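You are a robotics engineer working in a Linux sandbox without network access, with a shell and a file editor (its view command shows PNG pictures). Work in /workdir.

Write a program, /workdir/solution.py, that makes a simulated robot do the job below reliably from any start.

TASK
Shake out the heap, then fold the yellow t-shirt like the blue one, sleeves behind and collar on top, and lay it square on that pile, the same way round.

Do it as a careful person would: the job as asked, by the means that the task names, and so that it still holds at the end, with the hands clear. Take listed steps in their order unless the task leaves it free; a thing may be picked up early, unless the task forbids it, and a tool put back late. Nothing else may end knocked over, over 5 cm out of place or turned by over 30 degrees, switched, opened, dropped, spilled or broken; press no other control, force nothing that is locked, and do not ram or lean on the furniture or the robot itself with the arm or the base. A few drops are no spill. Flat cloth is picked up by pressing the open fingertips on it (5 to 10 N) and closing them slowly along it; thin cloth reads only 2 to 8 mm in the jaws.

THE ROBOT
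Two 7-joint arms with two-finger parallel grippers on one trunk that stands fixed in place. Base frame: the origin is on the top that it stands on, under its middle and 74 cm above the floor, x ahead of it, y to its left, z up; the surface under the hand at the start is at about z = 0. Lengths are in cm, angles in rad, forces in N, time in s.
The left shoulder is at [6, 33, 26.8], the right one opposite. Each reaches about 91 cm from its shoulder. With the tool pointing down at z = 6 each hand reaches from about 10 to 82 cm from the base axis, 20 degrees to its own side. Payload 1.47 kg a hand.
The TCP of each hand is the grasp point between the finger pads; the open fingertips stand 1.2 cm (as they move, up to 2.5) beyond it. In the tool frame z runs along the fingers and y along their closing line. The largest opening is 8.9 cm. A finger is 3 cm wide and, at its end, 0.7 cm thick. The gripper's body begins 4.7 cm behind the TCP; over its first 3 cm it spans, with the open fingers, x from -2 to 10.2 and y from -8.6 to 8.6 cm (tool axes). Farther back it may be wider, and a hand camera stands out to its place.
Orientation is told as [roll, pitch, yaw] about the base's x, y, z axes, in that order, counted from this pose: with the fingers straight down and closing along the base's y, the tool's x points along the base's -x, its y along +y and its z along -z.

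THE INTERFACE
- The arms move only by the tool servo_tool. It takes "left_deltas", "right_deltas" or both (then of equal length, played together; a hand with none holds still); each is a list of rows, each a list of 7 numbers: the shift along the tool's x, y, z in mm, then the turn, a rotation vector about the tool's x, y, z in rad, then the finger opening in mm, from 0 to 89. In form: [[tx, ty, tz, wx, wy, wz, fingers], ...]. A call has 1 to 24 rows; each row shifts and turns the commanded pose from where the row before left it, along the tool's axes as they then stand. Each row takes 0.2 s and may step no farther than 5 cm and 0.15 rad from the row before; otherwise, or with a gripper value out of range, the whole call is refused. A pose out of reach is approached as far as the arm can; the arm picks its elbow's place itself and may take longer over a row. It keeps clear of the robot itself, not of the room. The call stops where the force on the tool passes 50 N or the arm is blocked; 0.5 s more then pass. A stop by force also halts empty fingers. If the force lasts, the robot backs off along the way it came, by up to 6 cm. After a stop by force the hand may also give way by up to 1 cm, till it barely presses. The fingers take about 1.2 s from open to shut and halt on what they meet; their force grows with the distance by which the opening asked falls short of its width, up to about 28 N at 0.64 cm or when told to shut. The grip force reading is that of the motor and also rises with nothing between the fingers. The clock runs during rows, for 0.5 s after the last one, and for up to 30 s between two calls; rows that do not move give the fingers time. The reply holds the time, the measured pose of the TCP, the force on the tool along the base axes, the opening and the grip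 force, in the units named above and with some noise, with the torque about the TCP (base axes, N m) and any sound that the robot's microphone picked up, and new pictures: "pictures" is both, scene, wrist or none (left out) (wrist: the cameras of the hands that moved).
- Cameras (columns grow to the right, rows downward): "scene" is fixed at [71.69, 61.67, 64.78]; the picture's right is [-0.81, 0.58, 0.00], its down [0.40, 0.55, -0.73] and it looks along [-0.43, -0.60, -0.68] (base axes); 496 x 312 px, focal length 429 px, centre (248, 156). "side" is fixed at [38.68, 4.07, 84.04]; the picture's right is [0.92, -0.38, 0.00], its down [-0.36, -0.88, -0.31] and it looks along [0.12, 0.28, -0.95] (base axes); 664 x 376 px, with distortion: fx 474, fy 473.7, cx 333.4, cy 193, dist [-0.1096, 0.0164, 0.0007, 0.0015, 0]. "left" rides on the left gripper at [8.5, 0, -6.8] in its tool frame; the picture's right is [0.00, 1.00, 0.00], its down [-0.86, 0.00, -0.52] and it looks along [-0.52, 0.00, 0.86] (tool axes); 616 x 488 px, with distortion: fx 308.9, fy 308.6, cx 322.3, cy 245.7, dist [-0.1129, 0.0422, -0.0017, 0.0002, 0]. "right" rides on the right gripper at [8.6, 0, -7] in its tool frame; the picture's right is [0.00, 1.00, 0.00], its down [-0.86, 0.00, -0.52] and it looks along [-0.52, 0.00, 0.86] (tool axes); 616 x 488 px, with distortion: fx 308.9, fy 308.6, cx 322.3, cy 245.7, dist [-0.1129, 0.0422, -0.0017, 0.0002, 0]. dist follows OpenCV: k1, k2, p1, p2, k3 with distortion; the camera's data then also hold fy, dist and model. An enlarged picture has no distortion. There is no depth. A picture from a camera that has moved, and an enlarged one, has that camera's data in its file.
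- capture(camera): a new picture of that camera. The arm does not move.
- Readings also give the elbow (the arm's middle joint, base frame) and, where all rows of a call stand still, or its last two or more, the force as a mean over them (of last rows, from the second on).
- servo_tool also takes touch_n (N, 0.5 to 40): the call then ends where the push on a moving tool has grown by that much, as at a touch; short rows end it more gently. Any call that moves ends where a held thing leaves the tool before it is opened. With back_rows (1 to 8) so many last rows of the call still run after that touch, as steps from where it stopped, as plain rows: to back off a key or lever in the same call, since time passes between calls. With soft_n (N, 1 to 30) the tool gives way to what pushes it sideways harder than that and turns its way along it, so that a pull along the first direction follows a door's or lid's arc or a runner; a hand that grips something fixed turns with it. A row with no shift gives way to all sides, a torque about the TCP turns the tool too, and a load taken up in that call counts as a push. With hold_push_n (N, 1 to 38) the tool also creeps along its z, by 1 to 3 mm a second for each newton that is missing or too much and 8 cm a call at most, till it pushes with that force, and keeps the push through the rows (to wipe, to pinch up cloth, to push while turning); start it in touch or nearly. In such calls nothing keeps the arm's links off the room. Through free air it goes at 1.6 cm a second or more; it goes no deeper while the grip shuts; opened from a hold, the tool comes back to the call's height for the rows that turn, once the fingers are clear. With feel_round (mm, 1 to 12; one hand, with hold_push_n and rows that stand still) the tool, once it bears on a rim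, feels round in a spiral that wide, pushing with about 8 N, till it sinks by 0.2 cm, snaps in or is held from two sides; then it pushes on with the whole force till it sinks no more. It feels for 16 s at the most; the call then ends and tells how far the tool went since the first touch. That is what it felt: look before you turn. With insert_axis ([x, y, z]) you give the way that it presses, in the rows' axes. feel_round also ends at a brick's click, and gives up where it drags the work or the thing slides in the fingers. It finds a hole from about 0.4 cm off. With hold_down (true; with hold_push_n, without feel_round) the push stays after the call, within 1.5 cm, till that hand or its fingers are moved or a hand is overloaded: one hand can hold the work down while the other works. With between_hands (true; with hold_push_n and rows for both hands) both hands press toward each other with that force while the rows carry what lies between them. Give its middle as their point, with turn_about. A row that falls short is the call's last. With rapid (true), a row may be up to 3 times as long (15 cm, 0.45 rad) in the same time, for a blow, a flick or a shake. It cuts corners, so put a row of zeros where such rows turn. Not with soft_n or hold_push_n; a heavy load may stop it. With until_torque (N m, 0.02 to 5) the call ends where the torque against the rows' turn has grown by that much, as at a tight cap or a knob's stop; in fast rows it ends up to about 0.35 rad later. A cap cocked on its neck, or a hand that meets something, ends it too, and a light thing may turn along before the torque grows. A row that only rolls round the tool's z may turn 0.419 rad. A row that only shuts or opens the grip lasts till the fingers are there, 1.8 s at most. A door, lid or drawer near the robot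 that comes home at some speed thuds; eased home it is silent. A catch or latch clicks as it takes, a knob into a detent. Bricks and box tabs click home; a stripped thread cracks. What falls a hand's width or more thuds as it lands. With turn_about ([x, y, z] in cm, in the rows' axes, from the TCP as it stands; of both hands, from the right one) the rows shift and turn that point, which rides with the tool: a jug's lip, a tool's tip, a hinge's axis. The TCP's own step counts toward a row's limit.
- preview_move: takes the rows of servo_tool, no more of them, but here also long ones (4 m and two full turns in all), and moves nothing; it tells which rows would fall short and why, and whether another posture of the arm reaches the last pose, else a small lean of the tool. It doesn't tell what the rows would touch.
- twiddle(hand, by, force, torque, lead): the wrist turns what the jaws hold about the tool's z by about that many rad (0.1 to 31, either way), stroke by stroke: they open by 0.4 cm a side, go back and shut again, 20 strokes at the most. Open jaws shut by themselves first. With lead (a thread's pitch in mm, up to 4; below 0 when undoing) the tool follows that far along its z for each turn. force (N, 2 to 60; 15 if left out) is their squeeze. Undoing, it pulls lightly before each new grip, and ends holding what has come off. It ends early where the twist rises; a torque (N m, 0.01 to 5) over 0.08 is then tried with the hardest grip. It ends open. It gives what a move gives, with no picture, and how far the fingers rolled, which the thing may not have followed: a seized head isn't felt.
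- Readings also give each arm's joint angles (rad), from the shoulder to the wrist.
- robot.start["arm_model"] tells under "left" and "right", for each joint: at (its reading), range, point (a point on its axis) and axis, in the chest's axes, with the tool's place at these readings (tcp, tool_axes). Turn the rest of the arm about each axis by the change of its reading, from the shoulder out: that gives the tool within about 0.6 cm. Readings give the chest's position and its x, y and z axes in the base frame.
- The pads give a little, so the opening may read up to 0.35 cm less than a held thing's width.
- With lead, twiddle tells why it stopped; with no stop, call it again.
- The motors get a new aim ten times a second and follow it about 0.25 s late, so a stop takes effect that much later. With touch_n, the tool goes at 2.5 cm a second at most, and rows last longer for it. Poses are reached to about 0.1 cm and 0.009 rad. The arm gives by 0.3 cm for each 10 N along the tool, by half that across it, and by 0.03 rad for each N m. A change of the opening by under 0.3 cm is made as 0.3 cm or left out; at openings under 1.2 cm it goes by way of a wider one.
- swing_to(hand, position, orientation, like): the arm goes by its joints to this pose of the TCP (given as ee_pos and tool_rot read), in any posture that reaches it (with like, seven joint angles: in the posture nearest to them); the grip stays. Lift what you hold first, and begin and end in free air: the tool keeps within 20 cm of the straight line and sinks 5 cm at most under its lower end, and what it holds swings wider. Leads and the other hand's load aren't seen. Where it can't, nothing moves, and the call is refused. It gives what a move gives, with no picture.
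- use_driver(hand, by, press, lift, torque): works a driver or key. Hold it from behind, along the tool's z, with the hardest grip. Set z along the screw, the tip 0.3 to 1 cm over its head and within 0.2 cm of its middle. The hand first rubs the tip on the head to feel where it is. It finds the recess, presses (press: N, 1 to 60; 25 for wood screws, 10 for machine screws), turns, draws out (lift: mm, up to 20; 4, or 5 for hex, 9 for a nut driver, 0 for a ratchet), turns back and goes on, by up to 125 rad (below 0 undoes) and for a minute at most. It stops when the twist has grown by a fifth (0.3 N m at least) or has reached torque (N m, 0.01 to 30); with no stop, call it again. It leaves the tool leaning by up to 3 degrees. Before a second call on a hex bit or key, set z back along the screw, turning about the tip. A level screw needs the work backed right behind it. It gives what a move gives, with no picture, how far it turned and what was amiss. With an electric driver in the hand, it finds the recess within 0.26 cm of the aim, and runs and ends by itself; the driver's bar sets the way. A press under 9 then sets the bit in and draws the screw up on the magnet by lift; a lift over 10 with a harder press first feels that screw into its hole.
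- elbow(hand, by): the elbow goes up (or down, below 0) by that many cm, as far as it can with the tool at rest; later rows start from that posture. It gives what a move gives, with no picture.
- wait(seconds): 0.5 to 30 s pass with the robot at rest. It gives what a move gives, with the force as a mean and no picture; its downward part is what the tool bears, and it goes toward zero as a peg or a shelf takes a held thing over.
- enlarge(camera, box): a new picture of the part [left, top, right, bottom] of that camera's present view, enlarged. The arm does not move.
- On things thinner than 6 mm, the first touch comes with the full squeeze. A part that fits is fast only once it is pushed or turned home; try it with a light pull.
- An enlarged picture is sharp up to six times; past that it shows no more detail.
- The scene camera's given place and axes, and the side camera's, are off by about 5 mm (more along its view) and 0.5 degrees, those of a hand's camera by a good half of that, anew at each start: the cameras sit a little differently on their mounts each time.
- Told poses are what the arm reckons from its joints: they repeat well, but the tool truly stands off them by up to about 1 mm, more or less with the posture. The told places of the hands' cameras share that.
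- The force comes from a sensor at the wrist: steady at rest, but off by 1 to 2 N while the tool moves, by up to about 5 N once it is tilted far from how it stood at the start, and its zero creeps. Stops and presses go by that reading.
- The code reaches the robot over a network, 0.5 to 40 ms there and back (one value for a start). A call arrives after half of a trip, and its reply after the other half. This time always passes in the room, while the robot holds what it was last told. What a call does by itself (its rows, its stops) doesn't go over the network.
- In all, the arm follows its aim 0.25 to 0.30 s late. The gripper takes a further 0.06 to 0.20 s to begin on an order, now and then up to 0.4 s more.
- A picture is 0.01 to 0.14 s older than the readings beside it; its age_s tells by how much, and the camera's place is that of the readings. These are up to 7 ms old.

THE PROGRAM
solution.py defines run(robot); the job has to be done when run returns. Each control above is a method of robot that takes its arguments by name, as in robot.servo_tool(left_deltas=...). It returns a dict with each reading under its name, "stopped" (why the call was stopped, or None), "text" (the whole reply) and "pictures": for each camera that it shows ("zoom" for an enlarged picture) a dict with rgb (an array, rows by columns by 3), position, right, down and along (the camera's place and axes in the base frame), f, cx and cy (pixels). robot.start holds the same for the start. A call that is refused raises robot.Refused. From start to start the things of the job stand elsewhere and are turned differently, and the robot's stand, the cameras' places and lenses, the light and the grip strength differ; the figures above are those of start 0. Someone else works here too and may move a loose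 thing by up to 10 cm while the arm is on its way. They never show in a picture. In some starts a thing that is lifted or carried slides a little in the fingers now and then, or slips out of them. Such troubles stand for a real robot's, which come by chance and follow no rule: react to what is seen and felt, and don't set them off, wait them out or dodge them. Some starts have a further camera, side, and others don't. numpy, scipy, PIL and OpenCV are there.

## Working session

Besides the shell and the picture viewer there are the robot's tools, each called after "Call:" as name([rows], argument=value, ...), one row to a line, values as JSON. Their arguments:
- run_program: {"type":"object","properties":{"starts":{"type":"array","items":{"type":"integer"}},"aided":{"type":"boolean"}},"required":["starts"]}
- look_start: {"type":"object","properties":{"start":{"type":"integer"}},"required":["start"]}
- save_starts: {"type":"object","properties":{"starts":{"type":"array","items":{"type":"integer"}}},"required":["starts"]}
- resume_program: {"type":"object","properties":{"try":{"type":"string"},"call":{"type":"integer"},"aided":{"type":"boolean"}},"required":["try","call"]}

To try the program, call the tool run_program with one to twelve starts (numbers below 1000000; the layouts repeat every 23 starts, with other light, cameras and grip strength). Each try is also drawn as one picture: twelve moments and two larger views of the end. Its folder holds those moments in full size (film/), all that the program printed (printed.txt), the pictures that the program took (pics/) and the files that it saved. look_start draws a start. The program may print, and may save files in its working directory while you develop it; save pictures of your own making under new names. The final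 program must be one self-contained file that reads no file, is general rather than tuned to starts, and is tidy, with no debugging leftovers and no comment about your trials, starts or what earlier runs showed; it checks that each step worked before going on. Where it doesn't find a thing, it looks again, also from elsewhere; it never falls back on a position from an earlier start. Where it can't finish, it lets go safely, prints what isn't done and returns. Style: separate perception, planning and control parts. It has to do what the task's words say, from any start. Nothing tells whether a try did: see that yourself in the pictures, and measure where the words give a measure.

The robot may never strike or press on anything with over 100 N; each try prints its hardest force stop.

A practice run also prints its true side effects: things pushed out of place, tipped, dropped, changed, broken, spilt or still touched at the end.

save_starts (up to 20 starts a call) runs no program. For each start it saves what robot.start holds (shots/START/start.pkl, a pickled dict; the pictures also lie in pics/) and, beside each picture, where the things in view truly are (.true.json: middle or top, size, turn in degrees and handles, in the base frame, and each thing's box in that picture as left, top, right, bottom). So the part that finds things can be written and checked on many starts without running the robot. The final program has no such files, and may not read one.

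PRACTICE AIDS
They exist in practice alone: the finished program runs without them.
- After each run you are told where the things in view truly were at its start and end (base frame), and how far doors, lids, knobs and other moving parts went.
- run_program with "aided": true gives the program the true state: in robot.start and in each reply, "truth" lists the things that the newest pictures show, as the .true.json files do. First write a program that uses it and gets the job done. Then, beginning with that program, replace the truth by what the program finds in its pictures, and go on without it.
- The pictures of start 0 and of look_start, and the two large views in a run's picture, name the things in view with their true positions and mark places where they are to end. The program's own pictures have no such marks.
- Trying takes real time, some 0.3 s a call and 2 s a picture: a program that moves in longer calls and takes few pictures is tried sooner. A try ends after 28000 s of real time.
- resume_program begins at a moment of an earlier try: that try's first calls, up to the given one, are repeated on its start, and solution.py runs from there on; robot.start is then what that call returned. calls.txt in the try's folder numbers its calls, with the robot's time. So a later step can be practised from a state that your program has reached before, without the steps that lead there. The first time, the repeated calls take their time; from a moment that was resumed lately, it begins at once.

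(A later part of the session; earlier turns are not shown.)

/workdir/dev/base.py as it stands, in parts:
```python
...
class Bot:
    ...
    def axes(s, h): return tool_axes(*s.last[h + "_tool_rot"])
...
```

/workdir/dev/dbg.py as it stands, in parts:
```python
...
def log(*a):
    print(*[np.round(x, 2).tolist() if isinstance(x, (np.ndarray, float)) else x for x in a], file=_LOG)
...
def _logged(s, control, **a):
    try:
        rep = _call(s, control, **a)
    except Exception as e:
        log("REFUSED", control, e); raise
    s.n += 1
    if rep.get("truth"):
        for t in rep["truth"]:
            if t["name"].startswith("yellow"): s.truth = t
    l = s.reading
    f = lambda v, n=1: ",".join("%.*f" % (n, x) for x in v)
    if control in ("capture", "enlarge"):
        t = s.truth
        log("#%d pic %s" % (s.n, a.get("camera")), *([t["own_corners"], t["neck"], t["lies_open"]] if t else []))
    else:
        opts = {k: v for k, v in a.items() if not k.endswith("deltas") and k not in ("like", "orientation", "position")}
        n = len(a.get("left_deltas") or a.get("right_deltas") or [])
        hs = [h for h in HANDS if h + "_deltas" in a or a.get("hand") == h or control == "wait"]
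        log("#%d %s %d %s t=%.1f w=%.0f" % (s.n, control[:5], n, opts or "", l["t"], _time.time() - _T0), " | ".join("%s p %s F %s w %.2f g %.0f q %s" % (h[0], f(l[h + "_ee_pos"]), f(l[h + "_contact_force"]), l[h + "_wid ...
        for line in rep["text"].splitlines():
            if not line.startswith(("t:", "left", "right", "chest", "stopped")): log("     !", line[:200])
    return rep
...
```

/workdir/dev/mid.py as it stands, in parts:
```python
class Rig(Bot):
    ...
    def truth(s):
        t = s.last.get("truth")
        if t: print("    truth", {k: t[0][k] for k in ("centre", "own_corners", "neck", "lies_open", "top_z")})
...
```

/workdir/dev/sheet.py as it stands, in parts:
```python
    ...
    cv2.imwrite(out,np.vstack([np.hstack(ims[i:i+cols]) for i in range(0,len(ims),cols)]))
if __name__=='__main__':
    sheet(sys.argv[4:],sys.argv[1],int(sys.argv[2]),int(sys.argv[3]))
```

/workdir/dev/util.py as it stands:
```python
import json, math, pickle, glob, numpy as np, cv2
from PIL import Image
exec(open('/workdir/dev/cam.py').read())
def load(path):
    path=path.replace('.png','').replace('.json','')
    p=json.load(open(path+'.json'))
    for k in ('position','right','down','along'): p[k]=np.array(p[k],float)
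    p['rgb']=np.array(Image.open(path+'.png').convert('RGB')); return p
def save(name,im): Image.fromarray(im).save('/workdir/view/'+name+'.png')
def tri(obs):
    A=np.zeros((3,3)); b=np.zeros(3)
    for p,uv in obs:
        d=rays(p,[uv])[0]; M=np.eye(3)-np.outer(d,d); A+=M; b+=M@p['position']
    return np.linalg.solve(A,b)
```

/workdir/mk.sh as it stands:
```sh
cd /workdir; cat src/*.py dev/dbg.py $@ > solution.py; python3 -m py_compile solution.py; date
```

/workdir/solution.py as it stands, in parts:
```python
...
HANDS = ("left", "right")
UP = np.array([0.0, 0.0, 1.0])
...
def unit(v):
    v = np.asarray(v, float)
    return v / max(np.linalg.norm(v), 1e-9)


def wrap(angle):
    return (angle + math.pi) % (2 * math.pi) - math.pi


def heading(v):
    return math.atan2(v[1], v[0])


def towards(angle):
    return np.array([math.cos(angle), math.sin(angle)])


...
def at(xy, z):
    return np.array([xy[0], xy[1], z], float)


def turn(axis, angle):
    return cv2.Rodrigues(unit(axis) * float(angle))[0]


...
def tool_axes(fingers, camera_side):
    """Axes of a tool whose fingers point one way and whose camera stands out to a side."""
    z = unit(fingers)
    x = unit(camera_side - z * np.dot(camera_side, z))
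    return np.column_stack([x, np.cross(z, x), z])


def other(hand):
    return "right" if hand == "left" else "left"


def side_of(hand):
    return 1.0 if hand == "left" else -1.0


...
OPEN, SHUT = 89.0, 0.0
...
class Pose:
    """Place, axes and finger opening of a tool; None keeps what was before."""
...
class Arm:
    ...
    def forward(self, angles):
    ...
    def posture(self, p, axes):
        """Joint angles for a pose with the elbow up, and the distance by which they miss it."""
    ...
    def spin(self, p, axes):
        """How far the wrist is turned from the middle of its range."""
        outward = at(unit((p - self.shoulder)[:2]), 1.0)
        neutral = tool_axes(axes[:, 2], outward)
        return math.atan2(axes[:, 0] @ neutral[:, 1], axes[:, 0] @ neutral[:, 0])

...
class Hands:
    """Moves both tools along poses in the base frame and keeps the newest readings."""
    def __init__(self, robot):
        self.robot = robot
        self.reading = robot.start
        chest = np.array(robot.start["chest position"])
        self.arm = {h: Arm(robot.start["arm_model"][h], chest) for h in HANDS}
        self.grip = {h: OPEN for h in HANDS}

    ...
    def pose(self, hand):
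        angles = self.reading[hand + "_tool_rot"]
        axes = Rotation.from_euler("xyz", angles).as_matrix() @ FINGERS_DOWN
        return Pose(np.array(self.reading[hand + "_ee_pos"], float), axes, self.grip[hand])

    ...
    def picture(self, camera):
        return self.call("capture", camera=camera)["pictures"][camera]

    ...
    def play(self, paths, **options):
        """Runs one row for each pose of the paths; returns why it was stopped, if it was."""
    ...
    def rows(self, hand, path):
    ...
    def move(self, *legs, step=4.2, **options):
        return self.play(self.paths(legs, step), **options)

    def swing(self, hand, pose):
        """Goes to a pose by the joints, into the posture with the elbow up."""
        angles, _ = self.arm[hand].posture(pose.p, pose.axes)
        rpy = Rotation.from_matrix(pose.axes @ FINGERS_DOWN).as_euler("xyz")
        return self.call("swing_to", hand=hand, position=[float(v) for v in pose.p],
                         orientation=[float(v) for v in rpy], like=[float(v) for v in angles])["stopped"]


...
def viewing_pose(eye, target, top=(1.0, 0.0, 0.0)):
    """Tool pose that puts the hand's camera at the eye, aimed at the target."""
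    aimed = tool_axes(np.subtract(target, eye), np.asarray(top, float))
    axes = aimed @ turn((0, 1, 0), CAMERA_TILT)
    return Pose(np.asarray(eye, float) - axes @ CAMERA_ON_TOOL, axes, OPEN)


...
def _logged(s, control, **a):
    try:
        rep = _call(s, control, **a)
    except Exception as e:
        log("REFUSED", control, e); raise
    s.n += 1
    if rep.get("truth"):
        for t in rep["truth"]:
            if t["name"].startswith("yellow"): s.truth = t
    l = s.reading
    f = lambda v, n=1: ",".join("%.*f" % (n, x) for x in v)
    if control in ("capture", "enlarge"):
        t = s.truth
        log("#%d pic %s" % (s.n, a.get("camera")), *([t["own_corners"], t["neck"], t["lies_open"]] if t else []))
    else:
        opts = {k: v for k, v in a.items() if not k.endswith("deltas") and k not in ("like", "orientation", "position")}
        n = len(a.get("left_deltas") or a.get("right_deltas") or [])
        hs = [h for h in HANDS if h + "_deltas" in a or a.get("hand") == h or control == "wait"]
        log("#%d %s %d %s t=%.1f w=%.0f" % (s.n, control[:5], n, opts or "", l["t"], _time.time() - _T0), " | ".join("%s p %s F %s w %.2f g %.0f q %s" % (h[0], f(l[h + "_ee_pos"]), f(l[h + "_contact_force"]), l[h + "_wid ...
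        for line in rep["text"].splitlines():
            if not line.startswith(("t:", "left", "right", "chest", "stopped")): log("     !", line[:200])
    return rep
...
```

View /workdir/view/a.png

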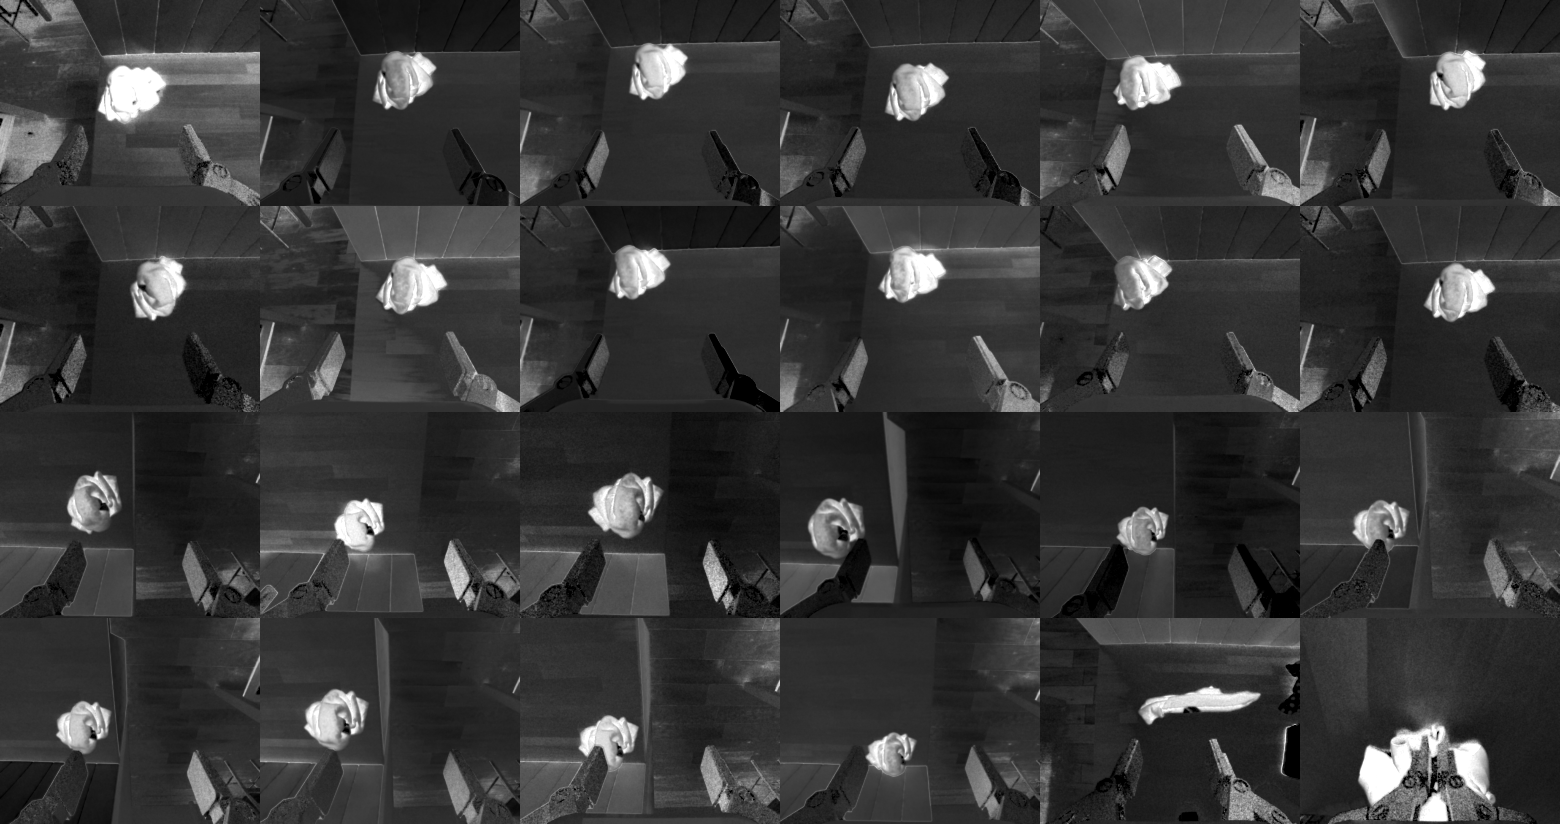

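```bash
cd /workdir; cat > src/10_perception.py <<'E'

# ----------------------------------------------------------------------------- perception

CELL = 0.2
MAP_X, MAP_Y = (4.0, 80.0), (-76.0, 60.0)


def project(picture, points):
    """Pixels at which the points show; far outside the picture for those out of its view."""
    offset = np.asarray(points, float) - picture["position"]
    depth = offset @ np.asarray(picture["along"])
    x = offset @ np.asarray(picture["right"]) / np.maximum(depth, 1e-3)
    y = offset @ np.asarray(picture["down"]) / np.maximum(depth, 1e-3)
    r2 = np.minimum(x * x + y * y, 4.0)
    k1, k2, p1, p2, k3 = picture["dist"] if picture.get("dist") is not None else np.zeros(5)
    gain = 1 + r2 * (k1 + r2 * (k2 + r2 * k3))
    u = picture["cx"] + picture["f"] * (x * gain + 2 * p1 * x * y + p2 * (r2 + 2 * x * x))
    v = picture["cy"] + picture.get("fy", picture["f"]) * (y * gain + p1 * (r2 + 2 * y * y) + 2 * p2 * x * y)
    return np.where((depth > 0.5)[..., None], np.clip(np.stack([u, v], -1), -3e3, 3e3), -3e3)


def fingertip_reach(opening):
    """How far the fingertips stand beyond the TCP at an opening."""
    return math.sqrt(5.5 ** 2 - (opening / 20 - 0.85) ** 2) - 3.0


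def hidden_by_gripper(picture, pose):
    """Mask of the pixels that a gripper in this pose covers."""
    half, tip = pose.grip / 20, fingertip_reach(pose.grip)
    parts = [[(x, s * y, z) for x in (-1.8, 1.8) for y, z in outline] for s in (-1, 1) for outline in (
        ((half - 0.2, tip + 0.2), (half + 1.0, tip + 0.2), (half - 0.2, tip - 4.2), (half + 1.9, tip - 4.2)),
        ((half - 0.2, tip - 3.6), (half + 2.8, tip - 3.6), (0.0, -6.0), (half + 4.2, -5.5)))]
    parts.append([(x, y, z) for x in (-2.6, 2.9) for y in (-6, 6) for z in (-4.5, -6.5)])
    mask = np.zeros(picture["rgb"].shape[:2], np.uint8)
    for part in parts:
        pixels = project(picture, pose.p + np.array(part) @ pose.axes.T)
        pixels = pixels[pixels[:, 0] > -3e3]
        if len(pixels) > 2:
            cv2.fillConvexPoly(mask, cv2.convexHull(pixels.astype(np.int32)), 1)
    return mask > 0


def to_cells(xy):
    xy = np.asarray(xy, float)
    return np.stack([MAP_Y[1] - xy[..., 1], MAP_X[1] - xy[..., 0]], -1) / CELL


def to_table(cells):
    cells = np.asarray(cells, float) * CELL
    return np.stack([MAP_X[1] - cells[..., 1], MAP_Y[1] - cells[..., 0]], -1)


MAP_SHAPE = (round((MAP_X[1] - MAP_X[0]) / CELL), round((MAP_Y[1] - MAP_Y[0]) / CELL))
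MAP_POINTS = to_table(np.stack(np.meshgrid(np.arange(MAP_SHAPE[1]), np.arange(MAP_SHAPE[0])), -1))


def disc(radius):
    size = 2 * round(radius / CELL) + 1
    return cv2.getStructuringElement(cv2.MORPH_ELLIPSE, (size, size))


def grown(mask, by):
    grow = cv2.dilate if by > 0 else cv2.erode
    return grow(mask.astype(np.uint8), disc(abs(by))) > 0


def largest_part(mask):
    count, labels, stats, _ = cv2.connectedComponentsWithStats(mask.astype(np.uint8))
    return labels == 1 + np.argmax(stats[1:, cv2.CC_STAT_AREA]) if count > 1 else np.zeros_like(mask, bool)


def area_of(mask):
    return np.count_nonzero(mask) * CELL ** 2


class TopView:
    """A picture redrawn as a map of a level plane."""

    def __init__(self, picture, height, gripper=None):
        self.picture, self.gripper = picture, gripper
        points = np.dstack([MAP_POINTS, np.full(MAP_SHAPE, height)])
        pixels = project(picture, points).astype(np.float32)
        free = np.ones(picture["rgb"].shape[:2], bool) if gripper is None else ~hidden_by_gripper(picture, gripper)
        self.rgb = cv2.remap(picture["rgb"].astype(np.float32), pixels, None, cv2.INTER_LINEAR)
        self.seen = cv2.remap(free.astype(np.float32), pixels, None, cv2.INTER_LINEAR) > 0.99
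        self.colour = cv2.GaussianBlur(self.rgb, (0, 0), 0.8) + 6

    def yellowness(self):
        r, g, b = np.moveaxis(self.colour, -1, 0)
        return np.where(self.seen & (r > g * 0.95), (g - b) / (g + b) - 1.5 * np.abs(r - g) / (r + g), 0)

    def blueness(self):
        r, g, b = np.moveaxis(self.colour, -1, 0)
        return np.where(self.seen & (b > g * 1.05) & (b > 45), (b - r) / (b + r), 0)

    def patch(self, score, floor):
        """The largest patch that stands out in a colour score, bounded half way to what lies round it."""
        core = largest_part(grown(score > floor, -0.6))
        if area_of(core) < 8:
            return None
        level = floor
        for _ in range(3):
            ring = grown(core, 3.0) & ~grown(core, 1.6) & self.seen
            around = np.median(score[ring]) if ring.any() else 0.0
            level = (np.percentile(score[core], 60) + max(around, 0.0)) / 2
            core = largest_part(grown(score > level, -0.6))
            if not core.any():
                return None
        return (score > level) & grown(core, 1.6)


class Shape:
    """The outline of a piece of cloth on the map."""

    def __init__(self, mask, view):
        self.view = view
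        self.mask = ndimage.binary_fill_holes(largest_part(mask))
        contour = max(cv2.findContours(self.mask.astype(np.uint8), cv2.RETR_EXTERNAL, cv2.CHAIN_APPROX_NONE)[0], key=len)
        self.outline = ndimage.gaussian_filter1d(to_table(contour[:, 0]), 1.0, axis=0, mode="wrap")
        self.points = MAP_POINTS[self.mask]
        self.centre = self.points.mean(axis=0)
        self.area = area_of(self.mask)

    def near(self, xy, radius):
        return self.points[np.linalg.norm(self.points - xy, axis=1) < radius]

    def inward(self, xy, radius=4.0):
        """The way into the cloth from a point of its outline."""
        return unit(self.near(xy, radius).mean(axis=0) - xy)

    def sharpness(self, radius=3.5):
        """For each point of the outline, the angle that the cloth fills round it."""
        kernel = disc(radius).astype(np.float32)
        filled = cv2.filter2D(self.mask.astype(np.float32), -1, kernel / kernel.sum())
        cells = to_cells(self.outline)
        return 2 * math.pi * ndimage.map_coordinates(filled, [cells[:, 1], cells[:, 0]], order=1)


def find_shirt(view):
    yellow = view.patch(view.yellowness(), 0.27)
    if yellow is None:
        return None
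    printed = (view.blueness() > 0.1) & grown(yellow, 3.0)
    return Shape(cv2.morphologyEx((yellow | printed).astype(np.uint8), cv2.MORPH_CLOSE, disc(0.4)) > 0, view)

E
cat >> dev/dbg.py <<'E'
START = int(_os.getcwd().split("start")[-1].split("_")[0]) if "start" in _os.getcwd() else -1
_views = [0]
def dump(tag, view, shape=None, marks=(), lines=(), truth=None):
    im = np.clip(view.rgb, 0, 255).astype(np.uint8)[..., ::-1].copy()
    im[~view.seen] //= 3
    if shape is not None:
        cv2.polylines(im, [to_cells(shape.outline).round().astype(np.int32)], True, (255, 0, 255), 1)
    for l in lines: cv2.polylines(im, [to_cells(np.array(l)[:, :2]).round().astype(np.int32)], True, (255, 255, 0), 1)
    for m in marks: cv2.circle(im, tuple(int(v) for v in to_cells(np.array(m[:2]))), 5, (0, 0, 255), 2)
    if truth:
        for k, m in zip("HHSSN", truth["own_corners"] + [truth["neck"]]):
            cv2.putText(im, k, tuple(int(v) for v in to_cells(np.array(m[:2])) + (-5, 5)), 0, 0.5, (255, 0, 0), 2)
    _views[0] += 1
    cv2.imwrite("v%02d_%s.png" % (_views[0], tag), im)
    _pickle.dump((view.picture, view.gripper, truth), open("v%02d_%s.pkl" % (_views[0], tag), "wb"))
E
cat > dev/skills.py <<'E'

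def upright(angle, lean=(0.0, 0.0)):
    return tool_axes(at(lean, -1.0), at(towards(angle), 0.0))

def best_side(H, hand, angle, places):
    """camera heading: angle or the opposite; places: (xy, turn)"""
    def cost(a):
        return max(abs(H.arm[hand].spin(at(xy, 5), upright(a + t))) for xy, t in places)
    return min((angle, angle + math.pi), key=cost)

def park(hand, yc=0):
    return Pose(at((30, side_of(hand) * 40), 30), upright(0, (0.1, 0)), OPEN)

def look(H, hand, eye, target, tag, height=0.5, also=None, first=()):
    H.move(*first, {hand: viewing_pose(eye, target), **(also or {})})
    pic = H.picture(hand)
    view = TopView(pic, height, H.pose(hand))
    shape = find_shirt(view)
    dump(tag, view, shape, truth=H.truth)
    return shape

def pinch(H, spots, w=40, force=7, variant=0, thick=0.3):
    z = fingertip_reach(w) + thick
    H.move({h: Pose(at(p, 11), R, w) for h, (p, R) in spots.items()}, {**{h: Pose(at(p, z + 1.2), R, w) for h, (p, R) in spots.items()}, "step": 3}, {**{h: Pose(at(p, z + 0.1), R, w) for h, (p, R) in spots.items()}, "step": 0.6})
    gs = {0: [w, w, 0, 0], 1: [w, w, w * 0.7, w * 0.4, 0, 0], 2: [w, w, w * .8, w * .6, w * .4, 0], 3: [w, w, w, 0]}[variant]
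    H.play({h: [Pose(H.pose(h).p, H.pose(h).axes, g) for g in gs] for h in spots}, hold_push_n=force)

def shake(H, hands, offsets):
    H.play({h: [Pose(H.pose(h).p + o, H.pose(h).axes, SHUT) for o in np.array(offsets, float)] for h in hands}, rapid=True)

def stretch(H, most=10):
    a, b = H.pose("left"), H.pose("right")
    d = unit(a.p - b.p)
    H.move({"left": Pose(a.p + d * most / 2), "right": Pose(b.p - d * most / 2)}, step=0.5, touch_n=2.5)
    return np.linalg.norm(H.pose("left").p - H.pose("right").p)

def release(H, hands, w=45):
    H.play({h: [Pose(H.pose(h).p, H.pose(h).axes, w)] for h in hands})

def turned(axes, a): return turn(UP, a) @ axes

def spread(H, yc, hang, x_end, out=True):
    """both hands hold; lift, stretch, shake and lay down by dragging"""
    a, b = H.pose("left"), H.pose("right")
    span = np.linalg.norm((a.p - b.p)[:2]); rot = wrap(math.pi / 2 - heading(a.p - b.p))
    ax = {h: turned(H.pose(h).axes, rot) for h in HANDS}
    both = lambda x, z: {h: Pose(at((x, yc + side_of(h) * span / 2), z), ax[h]) for h in HANDS}
    mid = (a.p + b.p) / 2
    span -= 1.5
    H.move({h: Pose(at(H.pose(h).p * 0.97 + mid * 0.03, 14)) for h in HANDS}, both(32, hang + 5))
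    span = stretch(H, 12) - 0.5
    log("span", span)
    H.move(both(30, hang + 5))
    shake(H, HANDS, [(5, 0, 3), (5, 0, 3), (-5, 0, -2), (-5, 0, -2)] * 2 + [(0, 0, 0)] * 2)
    if out:
        H.move(both(17, hang + 3), both(17, hang + 1), both(17 + hang * 0.3, hang * 0.55), both(x_end - 4, 6), both(x_end, 3.0))
    else:
        H.move(both(42, 40), both(42, hang + 1), both(x_end + 4, 6), both(x_end, 3.0))
    release(H, HANDS)
    return span

def pick_pair(H, p, q, dp, dq, variant):
    """p, q: places; dp, dq: ridge headings"""
    if p[1] < q[1]: p, q, dp, dq = q, p, dq, dp
    rot = wrap(math.pi / 2 - heading(p - q))
    spots = {}
    for h, xy, d in (("left", p, dp), ("right", q, dq)):
        spots[h] = (xy, upright(best_side(H, h, d, [(xy, 0), ((20, side_of(h) * 12), rot), ((55, side_of(h) * 12), rot)])))
    pinch(H, spots, variant=variant)

def overview(H, yc, tag):
    return look(H, "left", (38, yc, 54), (33, yc, 0), tag, also={"right": park("right")}, first=[{h: Pose(at(H.pose(h).p, 12)) for h in HANDS if H.pose(h).p[2] < 10}, {"left": Pose(at((38, yc + 16), 24)), "right": Pose(at((36, -30), 24))}])
E
cat > dev/e5.py <<'E'
def run(robot):
    H = Hands(robot)
    V = START % 4
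    H.move({"right": Pose(at((36, -22), 30))})
    H.swing("right", viewing_pose((34, -42, 40), (29, -42, 0)))
    pic = H.picture("right"); v = TopView(pic, 4, H.pose("right")); pile = Shape(v.patch(v.blueness(), 0.2), v)
    yc = pile.centre[1] + 46; log("pile", pile.centre)
    H.swing("left", viewing_pose((42, 24, 42), (52, 25, 0)))
    pic = H.picture("left"); v = TopView(pic, 2, H.pose("left")); s = find_shirt(v)
    s = look(H, "left", (s.centre[0] - 3, s.centre[1], 32), at(s.centre, 0), "heap", height=1.0)
    far = np.linalg.norm(s.outline - s.centre, axis=1)
    i = np.argmax(far - 2.0 * s.sharpness()); tip = s.outline[i]; d = s.inward(tip)
    log("tip", tip, d)
    hand = "left"
    a = heading(d); a = min((a, a + math.pi), key=lambda a: abs(H.arm[hand].spin(at(tip, 3), upright(a))) + (3 if tip[0] + 11 * math.cos(a) > 68 else 0))
    pinch(H, {hand: (tip + 2.0 * d, upright(a))}, variant=V)
    for k in range(3):
        sg, oth = side_of(hand), other(hand)
        RH = tool_axes((0.5, -sg * 0.7, -0.5), UP)
        p = H.pose(hand).p
        H.move({hand: Pose(at((min(p[0], 55) - 3, p[1]), 20)), oth: park(oth)}, {hand: Pose(at((38, yc + sg * 5), 36), tool_axes((0.25, -sg * 0.35, -0.9), at(towards(-sg * 1.0), 1)))}, {hand: Pose(at((36, yc - sg * 12), 56), RH)})
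        shake(H, [hand], [(0, 0, 6), (0, 0, 6), (0, 0, -4), (0, 0, -4)] * 2 + [(0, 0, 0)] * 2)
        H.move({hand: Pose(at((38, yc - sg * 20), 48))}, {hand: Pose(at((40, yc + sg * 6), 20), upright(-sg * 1.2, (0, -sg * 0.3)))}, {hand: Pose(at((40, yc + sg * 27), 5), upright(-sg * math.pi / 2))})
        s = look(H, oth, (40, yc - sg * 10, 38), (38, yc - sg * 8, 0), "tail")
        held = H.pose(hand).p[:2]
        i = np.argmax(np.linalg.norm(s.outline - held, axis=1)); tip = s.outline[i]; d = s.inward(tip)
        length = np.linalg.norm(tip - held); log("tail", tip, d, length)
        pinch(H, {oth: (tip + 2.0 * d, upright(best_side(H, oth, heading(d), [(tip, 0)])))}, variant=V)
        if k >= 1 and length > 41 or k == 2: break
        release(H, [hand]); H.move({hand: Pose(at(held, 14))})
        hand = oth
    spread(H, yc, 32, 54)
    s = overview(H, yc, "lay1")
    oc = np.array(H.truth["own_corners"])[:, :2]
    if (START // 4) % 2 == 0:
        d = [s.inward(p) for p in oc[2:]]
        pick_pair(H, oc[2] + 2 * d[0], oc[3] + 2 * d[1], heading(d[0]), heading(d[1]), V)
        spread(H, yc, 32, 54)
        s = overview(H, yc, "lay2")
        oc = np.array(H.truth["own_corners"])[:, :2]
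    d = [s.inward(p) for p in oc[:2]]
    pick_pair(H, oc[0] + 2 * d[0], oc[1] + 2 * d[1], heading(d[0]), heading(d[1]), V)
    spread(H, yc, 39, 58)
    s = overview(H, yc, "lay3")
E
sh mk.sh dev/skills.py dev/e5.py
cat > dev/t.py <<'E'
import sys,os,time; sys.path.insert(0,'dev')
from util import load,save,glob
src=open('solution.py').read(); os.chdir('/tmp'); exec(src); os.chdir('/workdir')
ims=[]
for d in sorted(glob.glob('runs/006*')):
    p=load(sorted(glob.glob(d+'/pics/*_left.png'))[2]); t=time.time()
    v=TopView(p,1,viewing_pose((40, 22, 42), (52, 25, 0))); s=find_shirt(v); print(time.time()-t,s.area,s.centre)
    os.chdir('/tmp'); _views[0]=0; dump('a',v,s); os.chdir('/workdir'); ims.append(cv2.imread('/tmp/v01_a.png')[:300,:390])
cv2.imwrite('view/a.png',np.vstack([np.hstack(ims[i:i+4]) for i in range(0,12,4)]))
E
python3 dev/t.py
```

```text
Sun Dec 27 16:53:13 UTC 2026
0.14598488807678223 311.80000000000007 [55.80661963 26.70047466]
0.12383151054382324 208.56000000000003 [62.55980054 19.46298427]
0.1151580810546875 317.52000000000004 [64.37460317 24.06107332]
0.12028717994689941 292.7200000000001 [57.0957912  24.42768516]
0.11786055564880371 266.88000000000005 [61.18684053 34.19016787]
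0.11748433113098145 316.8400000000001 [61.19949501 17.71003661]
0.11276483535766602 279.80000000000007 [59.95482487 16.57726948]
0.11757946014404297 267.6000000000001 [61.26556054 18.11883408]
0.12083315849304199 329.2800000000001 [67.35034014 31.48530126]
0.11728739738464355 288.68000000000006 [66.65298601 25.02862685]
0.11684584617614746 211.84000000000003 [64.26582326 35.1722432 ]
0.11653733253479004 254.36000000000004 [58.98440006 15.01883944]
```

View /workdir/view/a.png

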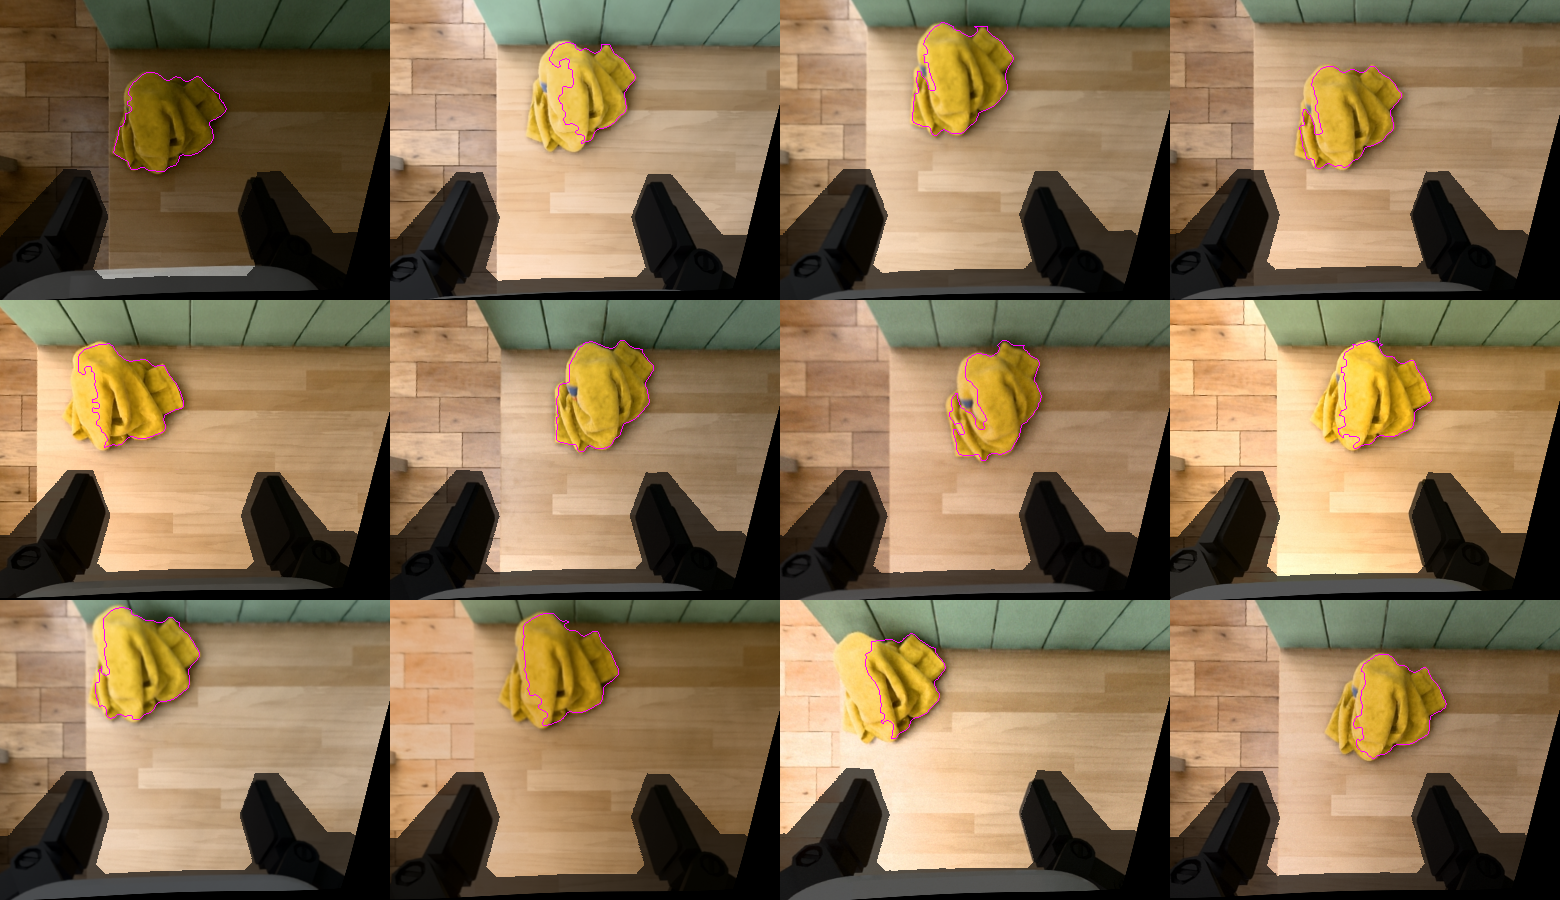

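```bash
cd /workdir; python3 - <<'E'
s=open('src/10_perception.py').read()
s=s.replace("(g - b) / (g + b) - 1.5 * np.abs(r - g) / (r + g), 0)","(g - b - 1.1 * np.abs(r - g)) / (r + g + b + 250), 0)")
s=s.replace("view.yellowness(), 0.27","view.yellowness(), 0.065")
s=s.replace("(np.percentile(score[core], 60) + max(around, 0.0)) / 2","(np.median(score[core]) + around) / 2")
open('src/10_perception.py','w').write(s)
E
sh mk.sh dev/skills.py dev/e5.py; python3 dev/t.py
```

```text
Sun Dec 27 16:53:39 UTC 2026
0.10488128662109375 307.9200000000001 [55.90158483 27.04185503]
0.09494137763977051 332.8400000000001 [61.08597524 22.41317149]
0.08626055717468262 331.08000000000004 [64.46927631 24.4744231 ]
0.09354352951049805 318.8400000000001 [57.08031615 25.01836658]
0.1005403995513916 351.64000000000004 [60.76678421 36.3096121 ]
0.08860206604003906 321.64000000000004 [61.22340505 17.90376819]
0.08651876449584961 315.44000000000005 [59.90441288 17.31762617]
0.08628439903259277 340.0400000000001 [60.84472415 20.06775673]
0.0885770320892334 355.76000000000005 [67.48785698 32.14162357]
0.08263850212097168 360.1600000000001 [65.91585962 26.82298978]
0.10958361625671387 347.2800000000001 [63.47922138 38.53135222]
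0.1052255630493164 327.44000000000005 [58.53124847 17.09990227]
```

View /workdir/view/a.png

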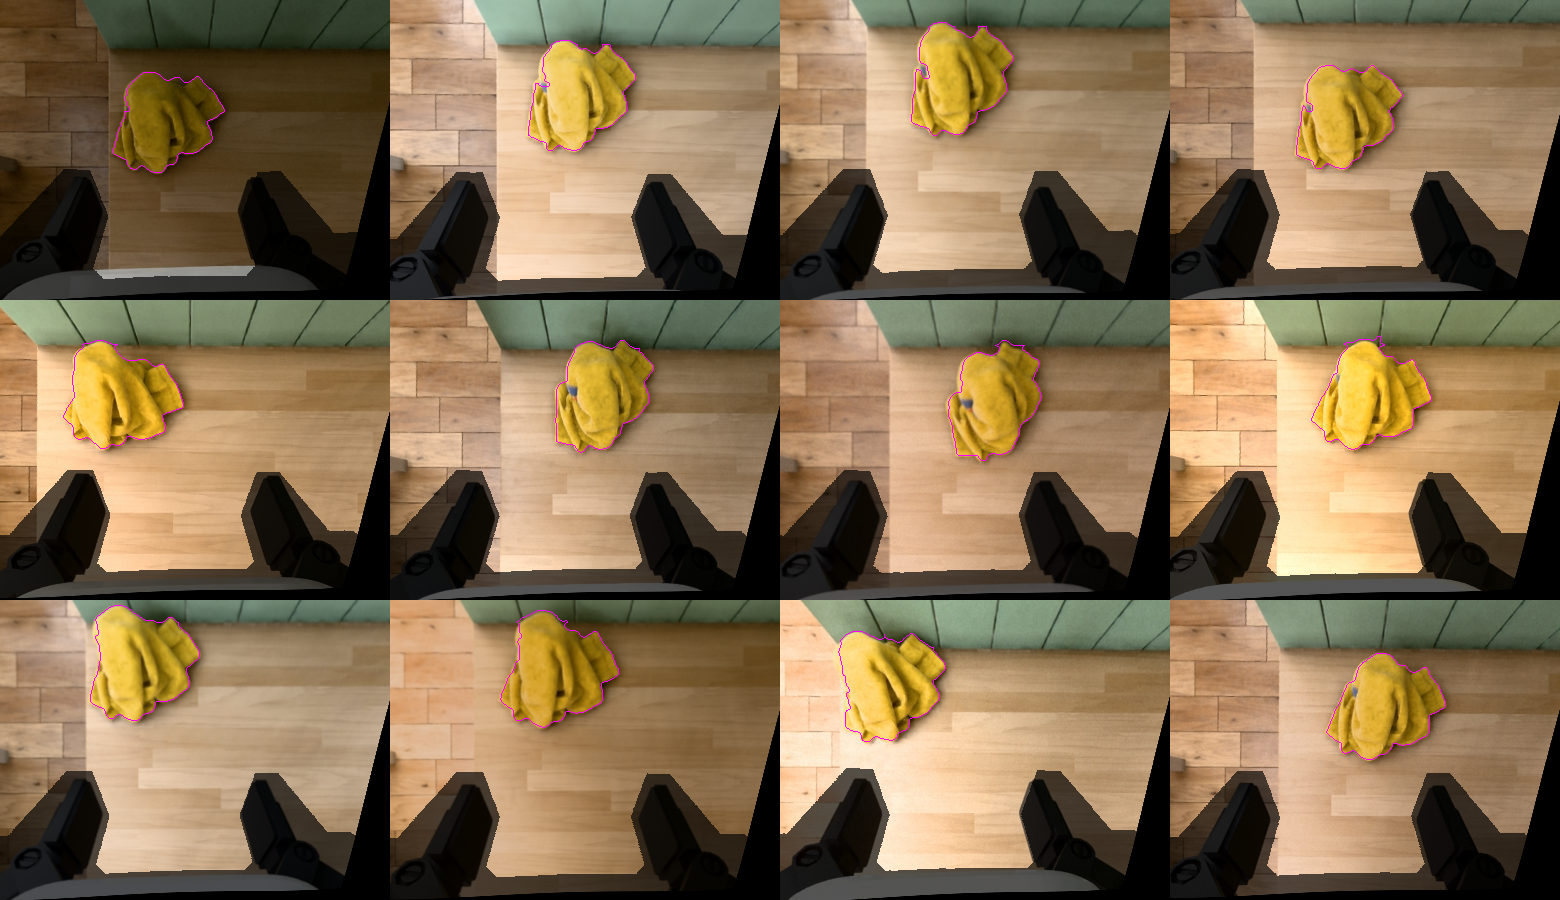

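```bash
cd /workdir; python3 - <<'E'
s=open('dev/e5.py').read()
s=s.replace("np.argmax(far - 2.0 * s.sharpness())","np.argmax(far - 2.0 * s.sharpness() - 2 * np.maximum(0, s.outline[:, 0] - s.centre[0] - 5) - 2 * np.maximum(0, s.outline[:, 1] - s.centre[1] - 4))")
open('dev/e5.py','w').write(s)
E
cat > dev/mock.py <<'E'
"""kinematic stand-in: checks rows, reach, shelf; draws a fixed polygon"""
import sys, os, pickle, json, numpy as np, cv2, shutil
from scipy.spatial.transform import Rotation as Rot
src=open('/workdir/solution.py').read()
st=int(sys.argv[1]) if len(sys.argv)>1 else 8
d=f'/tmp/mock_start{st}'; shutil.rmtree(d,ignore_errors=True); os.makedirs(d); os.chdir(d)
G={'__name__':'sol'}; exec(compile(src,'/workdir/solution.py','exec'),G)
D=np.diag([-1.,1,-1])
half=[(0,0),(14,0),(14,24),(19.5,22.5),(23.5,31),(14,37),(6,39.5),(0,38.5)]
poly=np.array(half+[(-x,y) for x,y in half[-2:0:-1]],float)
SH=np.stack([57-poly[:,1],poly[:,0]+3],1)
class Refused(Exception): pass
class Mock:
    Refused=Refused
    def __init__(s):
        s.start=pickle.load(open(f'/workdir/shots/{st%23}/start.pkl','rb')); s.r={k:v for k,v in s.start.items() if k not in('pictures','arm_model')}
        s.arm={h:G['Arm'](s.start['arm_model'][h],np.array([0,0,26.8])) for h in('left','right')}
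        s.r['truth']=[{'name':'yellow t-shirt','own_corners':[[57,17,0],[57,-11,0],[26,26.5,0],[26,-20.5,0]],'neck':[18,3,0],'lies_open':1,'centre':[38,3,0]}]; s.n=0; s.start['truth']=s.r['truth']
    def pose(s,h): return np.array(s.r[h+'_ee_pos'],float),Rot.from_euler('xyz',s.r[h+'_tool_rot']).as_matrix()@D
    def set(s,h,p,R): s.r[h+'_ee_pos']=list(p); s.r[h+'_tool_rot']=list(Rot.from_matrix(R@D).as_euler('xyz'))
    def check(s,h,p,R,warn):
        q,e=s.arm[h].posture(p,R); s.r[h+'_joint angles']=list(q)
        tcp,T,P,A=s.arm[h].forward(q)
        if e>0.3: warn.setdefault(h+' reach',(p.round(1),R[:,2].round(2),round(e,1),q.round(2)))
        if abs(q[6])>2.85: warn.setdefault(h+' q7',(p.round(1),q.round(2)))
        if q[3]>2.95: warn.setdefault(h+' q4',(p.round(1),q.round(2)))
        balls=[(p+R@[0,0,-27],5.5),(P[4],6),(p+R@[8.5,0,-7.5],3),(p+R@[0,0,-12],5.5),(p+R@[0,0,-20],5),((P[3]+P[4])/2,6),(P[3],7)]
        for c,r in balls:
            if np.hypot(max(0,50.5-c[0]),max(0,62-c[2]))<r: warn.setdefault(h+' shelf',(p.round(1),c.round(1)))
            if c[0]+r>71: warn.setdefault(h+' wall',(p.round(1),c.round(1)))
            if c[2]-r<0: warn.setdefault(h+' table',(p.round(1),c.round(1)))
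            if c[2]+r>82: warn.setdefault(h+' high',(p.round(1),c.round(1)))
            if np.hypot(c[0],c[1])<r+6: warn.setdefault(h+' pole',(p.round(1),c.round(1)))
        s.balls[h]=balls
        if len(s.balls)==2:
            m=min(np.linalg.norm(a-b)-ra-rb for a,ra in s.balls['left'] for b,rb in s.balls['right'])
            if m<1: warn.setdefault('arms',(h,p.round(1),round(m,1)))
    balls={}
    def rep(s,dt,**k):
        s.n+=1; s.r['t']+=dt; return dict(s.r,stopped=None,text='',**k)
    def servo_tool(s,left_deltas=None,right_deltas=None,rapid=False,**kw):
        warn={}; rows={h:r for h,r in(('left',left_deltas),('right',right_deltas)) if r}
        n=len(next(iter(rows.values()))); assert 1<=n<=24 and all(len(r)==n for r in rows.values())
        json.dumps(kw)
        for i in range(n):
            for h,rr in rows.items():
                r=rr[i]; k=3 if rapid else 1; p,R=s.pose(h)
                if np.linalg.norm(r[:3])>50*k or np.linalg.norm(r[3:6])>0.15*k or not 0<=r[6]<=89: raise Refused(f'row {i} {h} {np.round(r,3)}')
                p=p+R@r[:3]/10; R=R@Rot.from_rotvec(r[3:6]).as_matrix(); s.set(h,p,R); s.r[h+'_width']=max(r[6]/10,0.45); s.r[h+'_grasp_force']=25 if r[6]<3 else 0
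                if i%2==(n-1)%2: s.check(h,p,R,warn)
        for k,v in warn.items(): print('call',s.n+1,k,*v)
        return s.rep(n*0.2+0.5)
    def swing_to(s,hand,position,orientation,like=None):
        s.set(hand,np.array(position),Rot.from_euler('xyz',orientation).as_matrix()@D); w={}; s.check(hand,*s.pose(hand),w)
        for k,v in w.items(): print('swing',k,*v)
        return s.rep(4)
    def wait(s,seconds): return s.rep(seconds)
    def preview_move(s,**k): return s.rep(0)
    def capture(s,camera):
        pic=dict(s.start['pictures'][camera])
        if camera in s.arm:
            p,R=s.pose(camera); pic.update(position=p+R@[8.5,0,-6.8],right=R@[0,1,0],down=R@[-.856,0,-.517],along=R@[-.517,0,.856])
            im=np.zeros_like(pic['rgb']); im[:]=(180,145,110)
            for P,z,c in((SH,0.3,(200,160,30)),(np.array([[17,-31],[38,-31],[38,-35],[36.5,-39.5],[38,-44],[38,-48],[17,-48.]]),4,(60,120,200))):
                P=np.vstack([np.linspace(a,b,8) for a,b in zip(P,np.roll(P,-1,0))])
                uv=G['project'](pic,np.c_[P,np.full(len(P),z)]); uv=uv[uv[:,0]>-3e3]
                if len(uv)>2: cv2.fillPoly(im,[uv.astype(np.int32)],c)
            pic['rgb']=im
        return s.rep(0.05,pictures={camera:pic})
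m=Mock(); G['run'](m); print('done calls',m.n,'t',round(m.r['t']))
E
sh mk.sh dev/skills.py dev/e5.py; python3 dev/mock.py 8
```

```text
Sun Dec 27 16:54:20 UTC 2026Traceback (most recent call last):
  File "/workdir/dev/mock.py", line 70, in <module>
    m=Mock(); G['run'](m); print('done calls',m.n,'t',round(m.r['t']))
              ~~~~~~~~^^^
  File "/workdir/solution.py", line 517, in run
    s = look(H, "left", (s.centre[0] - 3, s.centre[1], 32), at(s.centre, 0), "heap", height=1.0)
  File "/workdir/solution.py", line 454, in look
    dump(tag, view, shape, truth=H.truth)
    ~~~~^^^^^^^^^^^^^^^^^^^^^^^^^^^^^^^^^
  File "/workdir/solution.py", line 435, in dump
    _pickle.dump((view.picture, view.gripper, truth), open("v%02d_%s.pkl" % (_views[0], tag), "wb"))
    ~~~~~~~~~~~~^^^^^^^^^^^^^^^^^^^^^^^^^^^^^^^^^^^^^^^^^^^^^^^^^^^^^^^^^^^^^^^^^^^^^^^^^^^^^^^^^^^^
_pickle.PicklingError: Can't pickle <class 'sol.Pose'>: import of module 'sol' failed
```

```bash
cd /workdir; sed -i 's/_pickle.dump((view.picture, view.gripper, truth)/_pickle.dump((dict(view.picture), view.gripper and (view.gripper.p, view.gripper.axes, view.gripper.grip), truth)/' dev/dbg.py; sh mk.sh dev/skills.py dev/e5.py; python3 dev/mock.py 8
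```

```text
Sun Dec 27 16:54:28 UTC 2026
call 17 right q4 [ 23.6 -12.9   3.9] [ 0.85 -0.25  0.    2.96 -0.    0.43 -0.24]
call 18 right q4 [ 23.6 -12.9   2.8] [ 0.85 -0.2   0.    2.97 -0.    0.37 -0.24]
call 21 right q4 [ 23.1 -12.9   5.6] [ 0.87 -0.35  0.    2.97 -0.    0.52 -0.23]
call 27 left q4 [29.2 22.1 15.6] [ 0.45 -0.84  0.03  2.96 -0.03  0.9  -0.44]
call 28 left q4 [26.8 24.4  2.8] [ 0.39 -0.36 -0.    3.11 -0.    0.4  -0.89]
call 29 left q4 [26.8 24.2  6.5] [ 0.4  -0.57 -0.    3.08 -0.    0.63 -0.88]
call 37 left q4 [27.3 22.8 14.3] [ 0.45 -0.83  0.01  2.97 -0.01  0.96 -0.66]
call 37 right q4 [ 26.8 -18.7   8.6] [ 0.6  -0.52  0.    2.97 -0.    0.69 -0.54]
call 38 left q4 [26.6 24.6  2.8] [ 0.39 -0.37 -0.    3.11 -0.    0.4  -0.87]
call 38 right q4 [ 26.8 -18.7   2.8] [ 0.6  -0.25  0.    3.01 -0.    0.37 -0.54]
call 39 left q4 [26.6 24.4  6.5] [ 0.4  -0.59 -0.    3.09 -0.    0.64 -0.86]
call 39 right q4 [ 26.8 -18.5   6.5] [ 0.61 -0.43  0.    2.99 -0.    0.58 -0.53]
done calls 56 t 125
```

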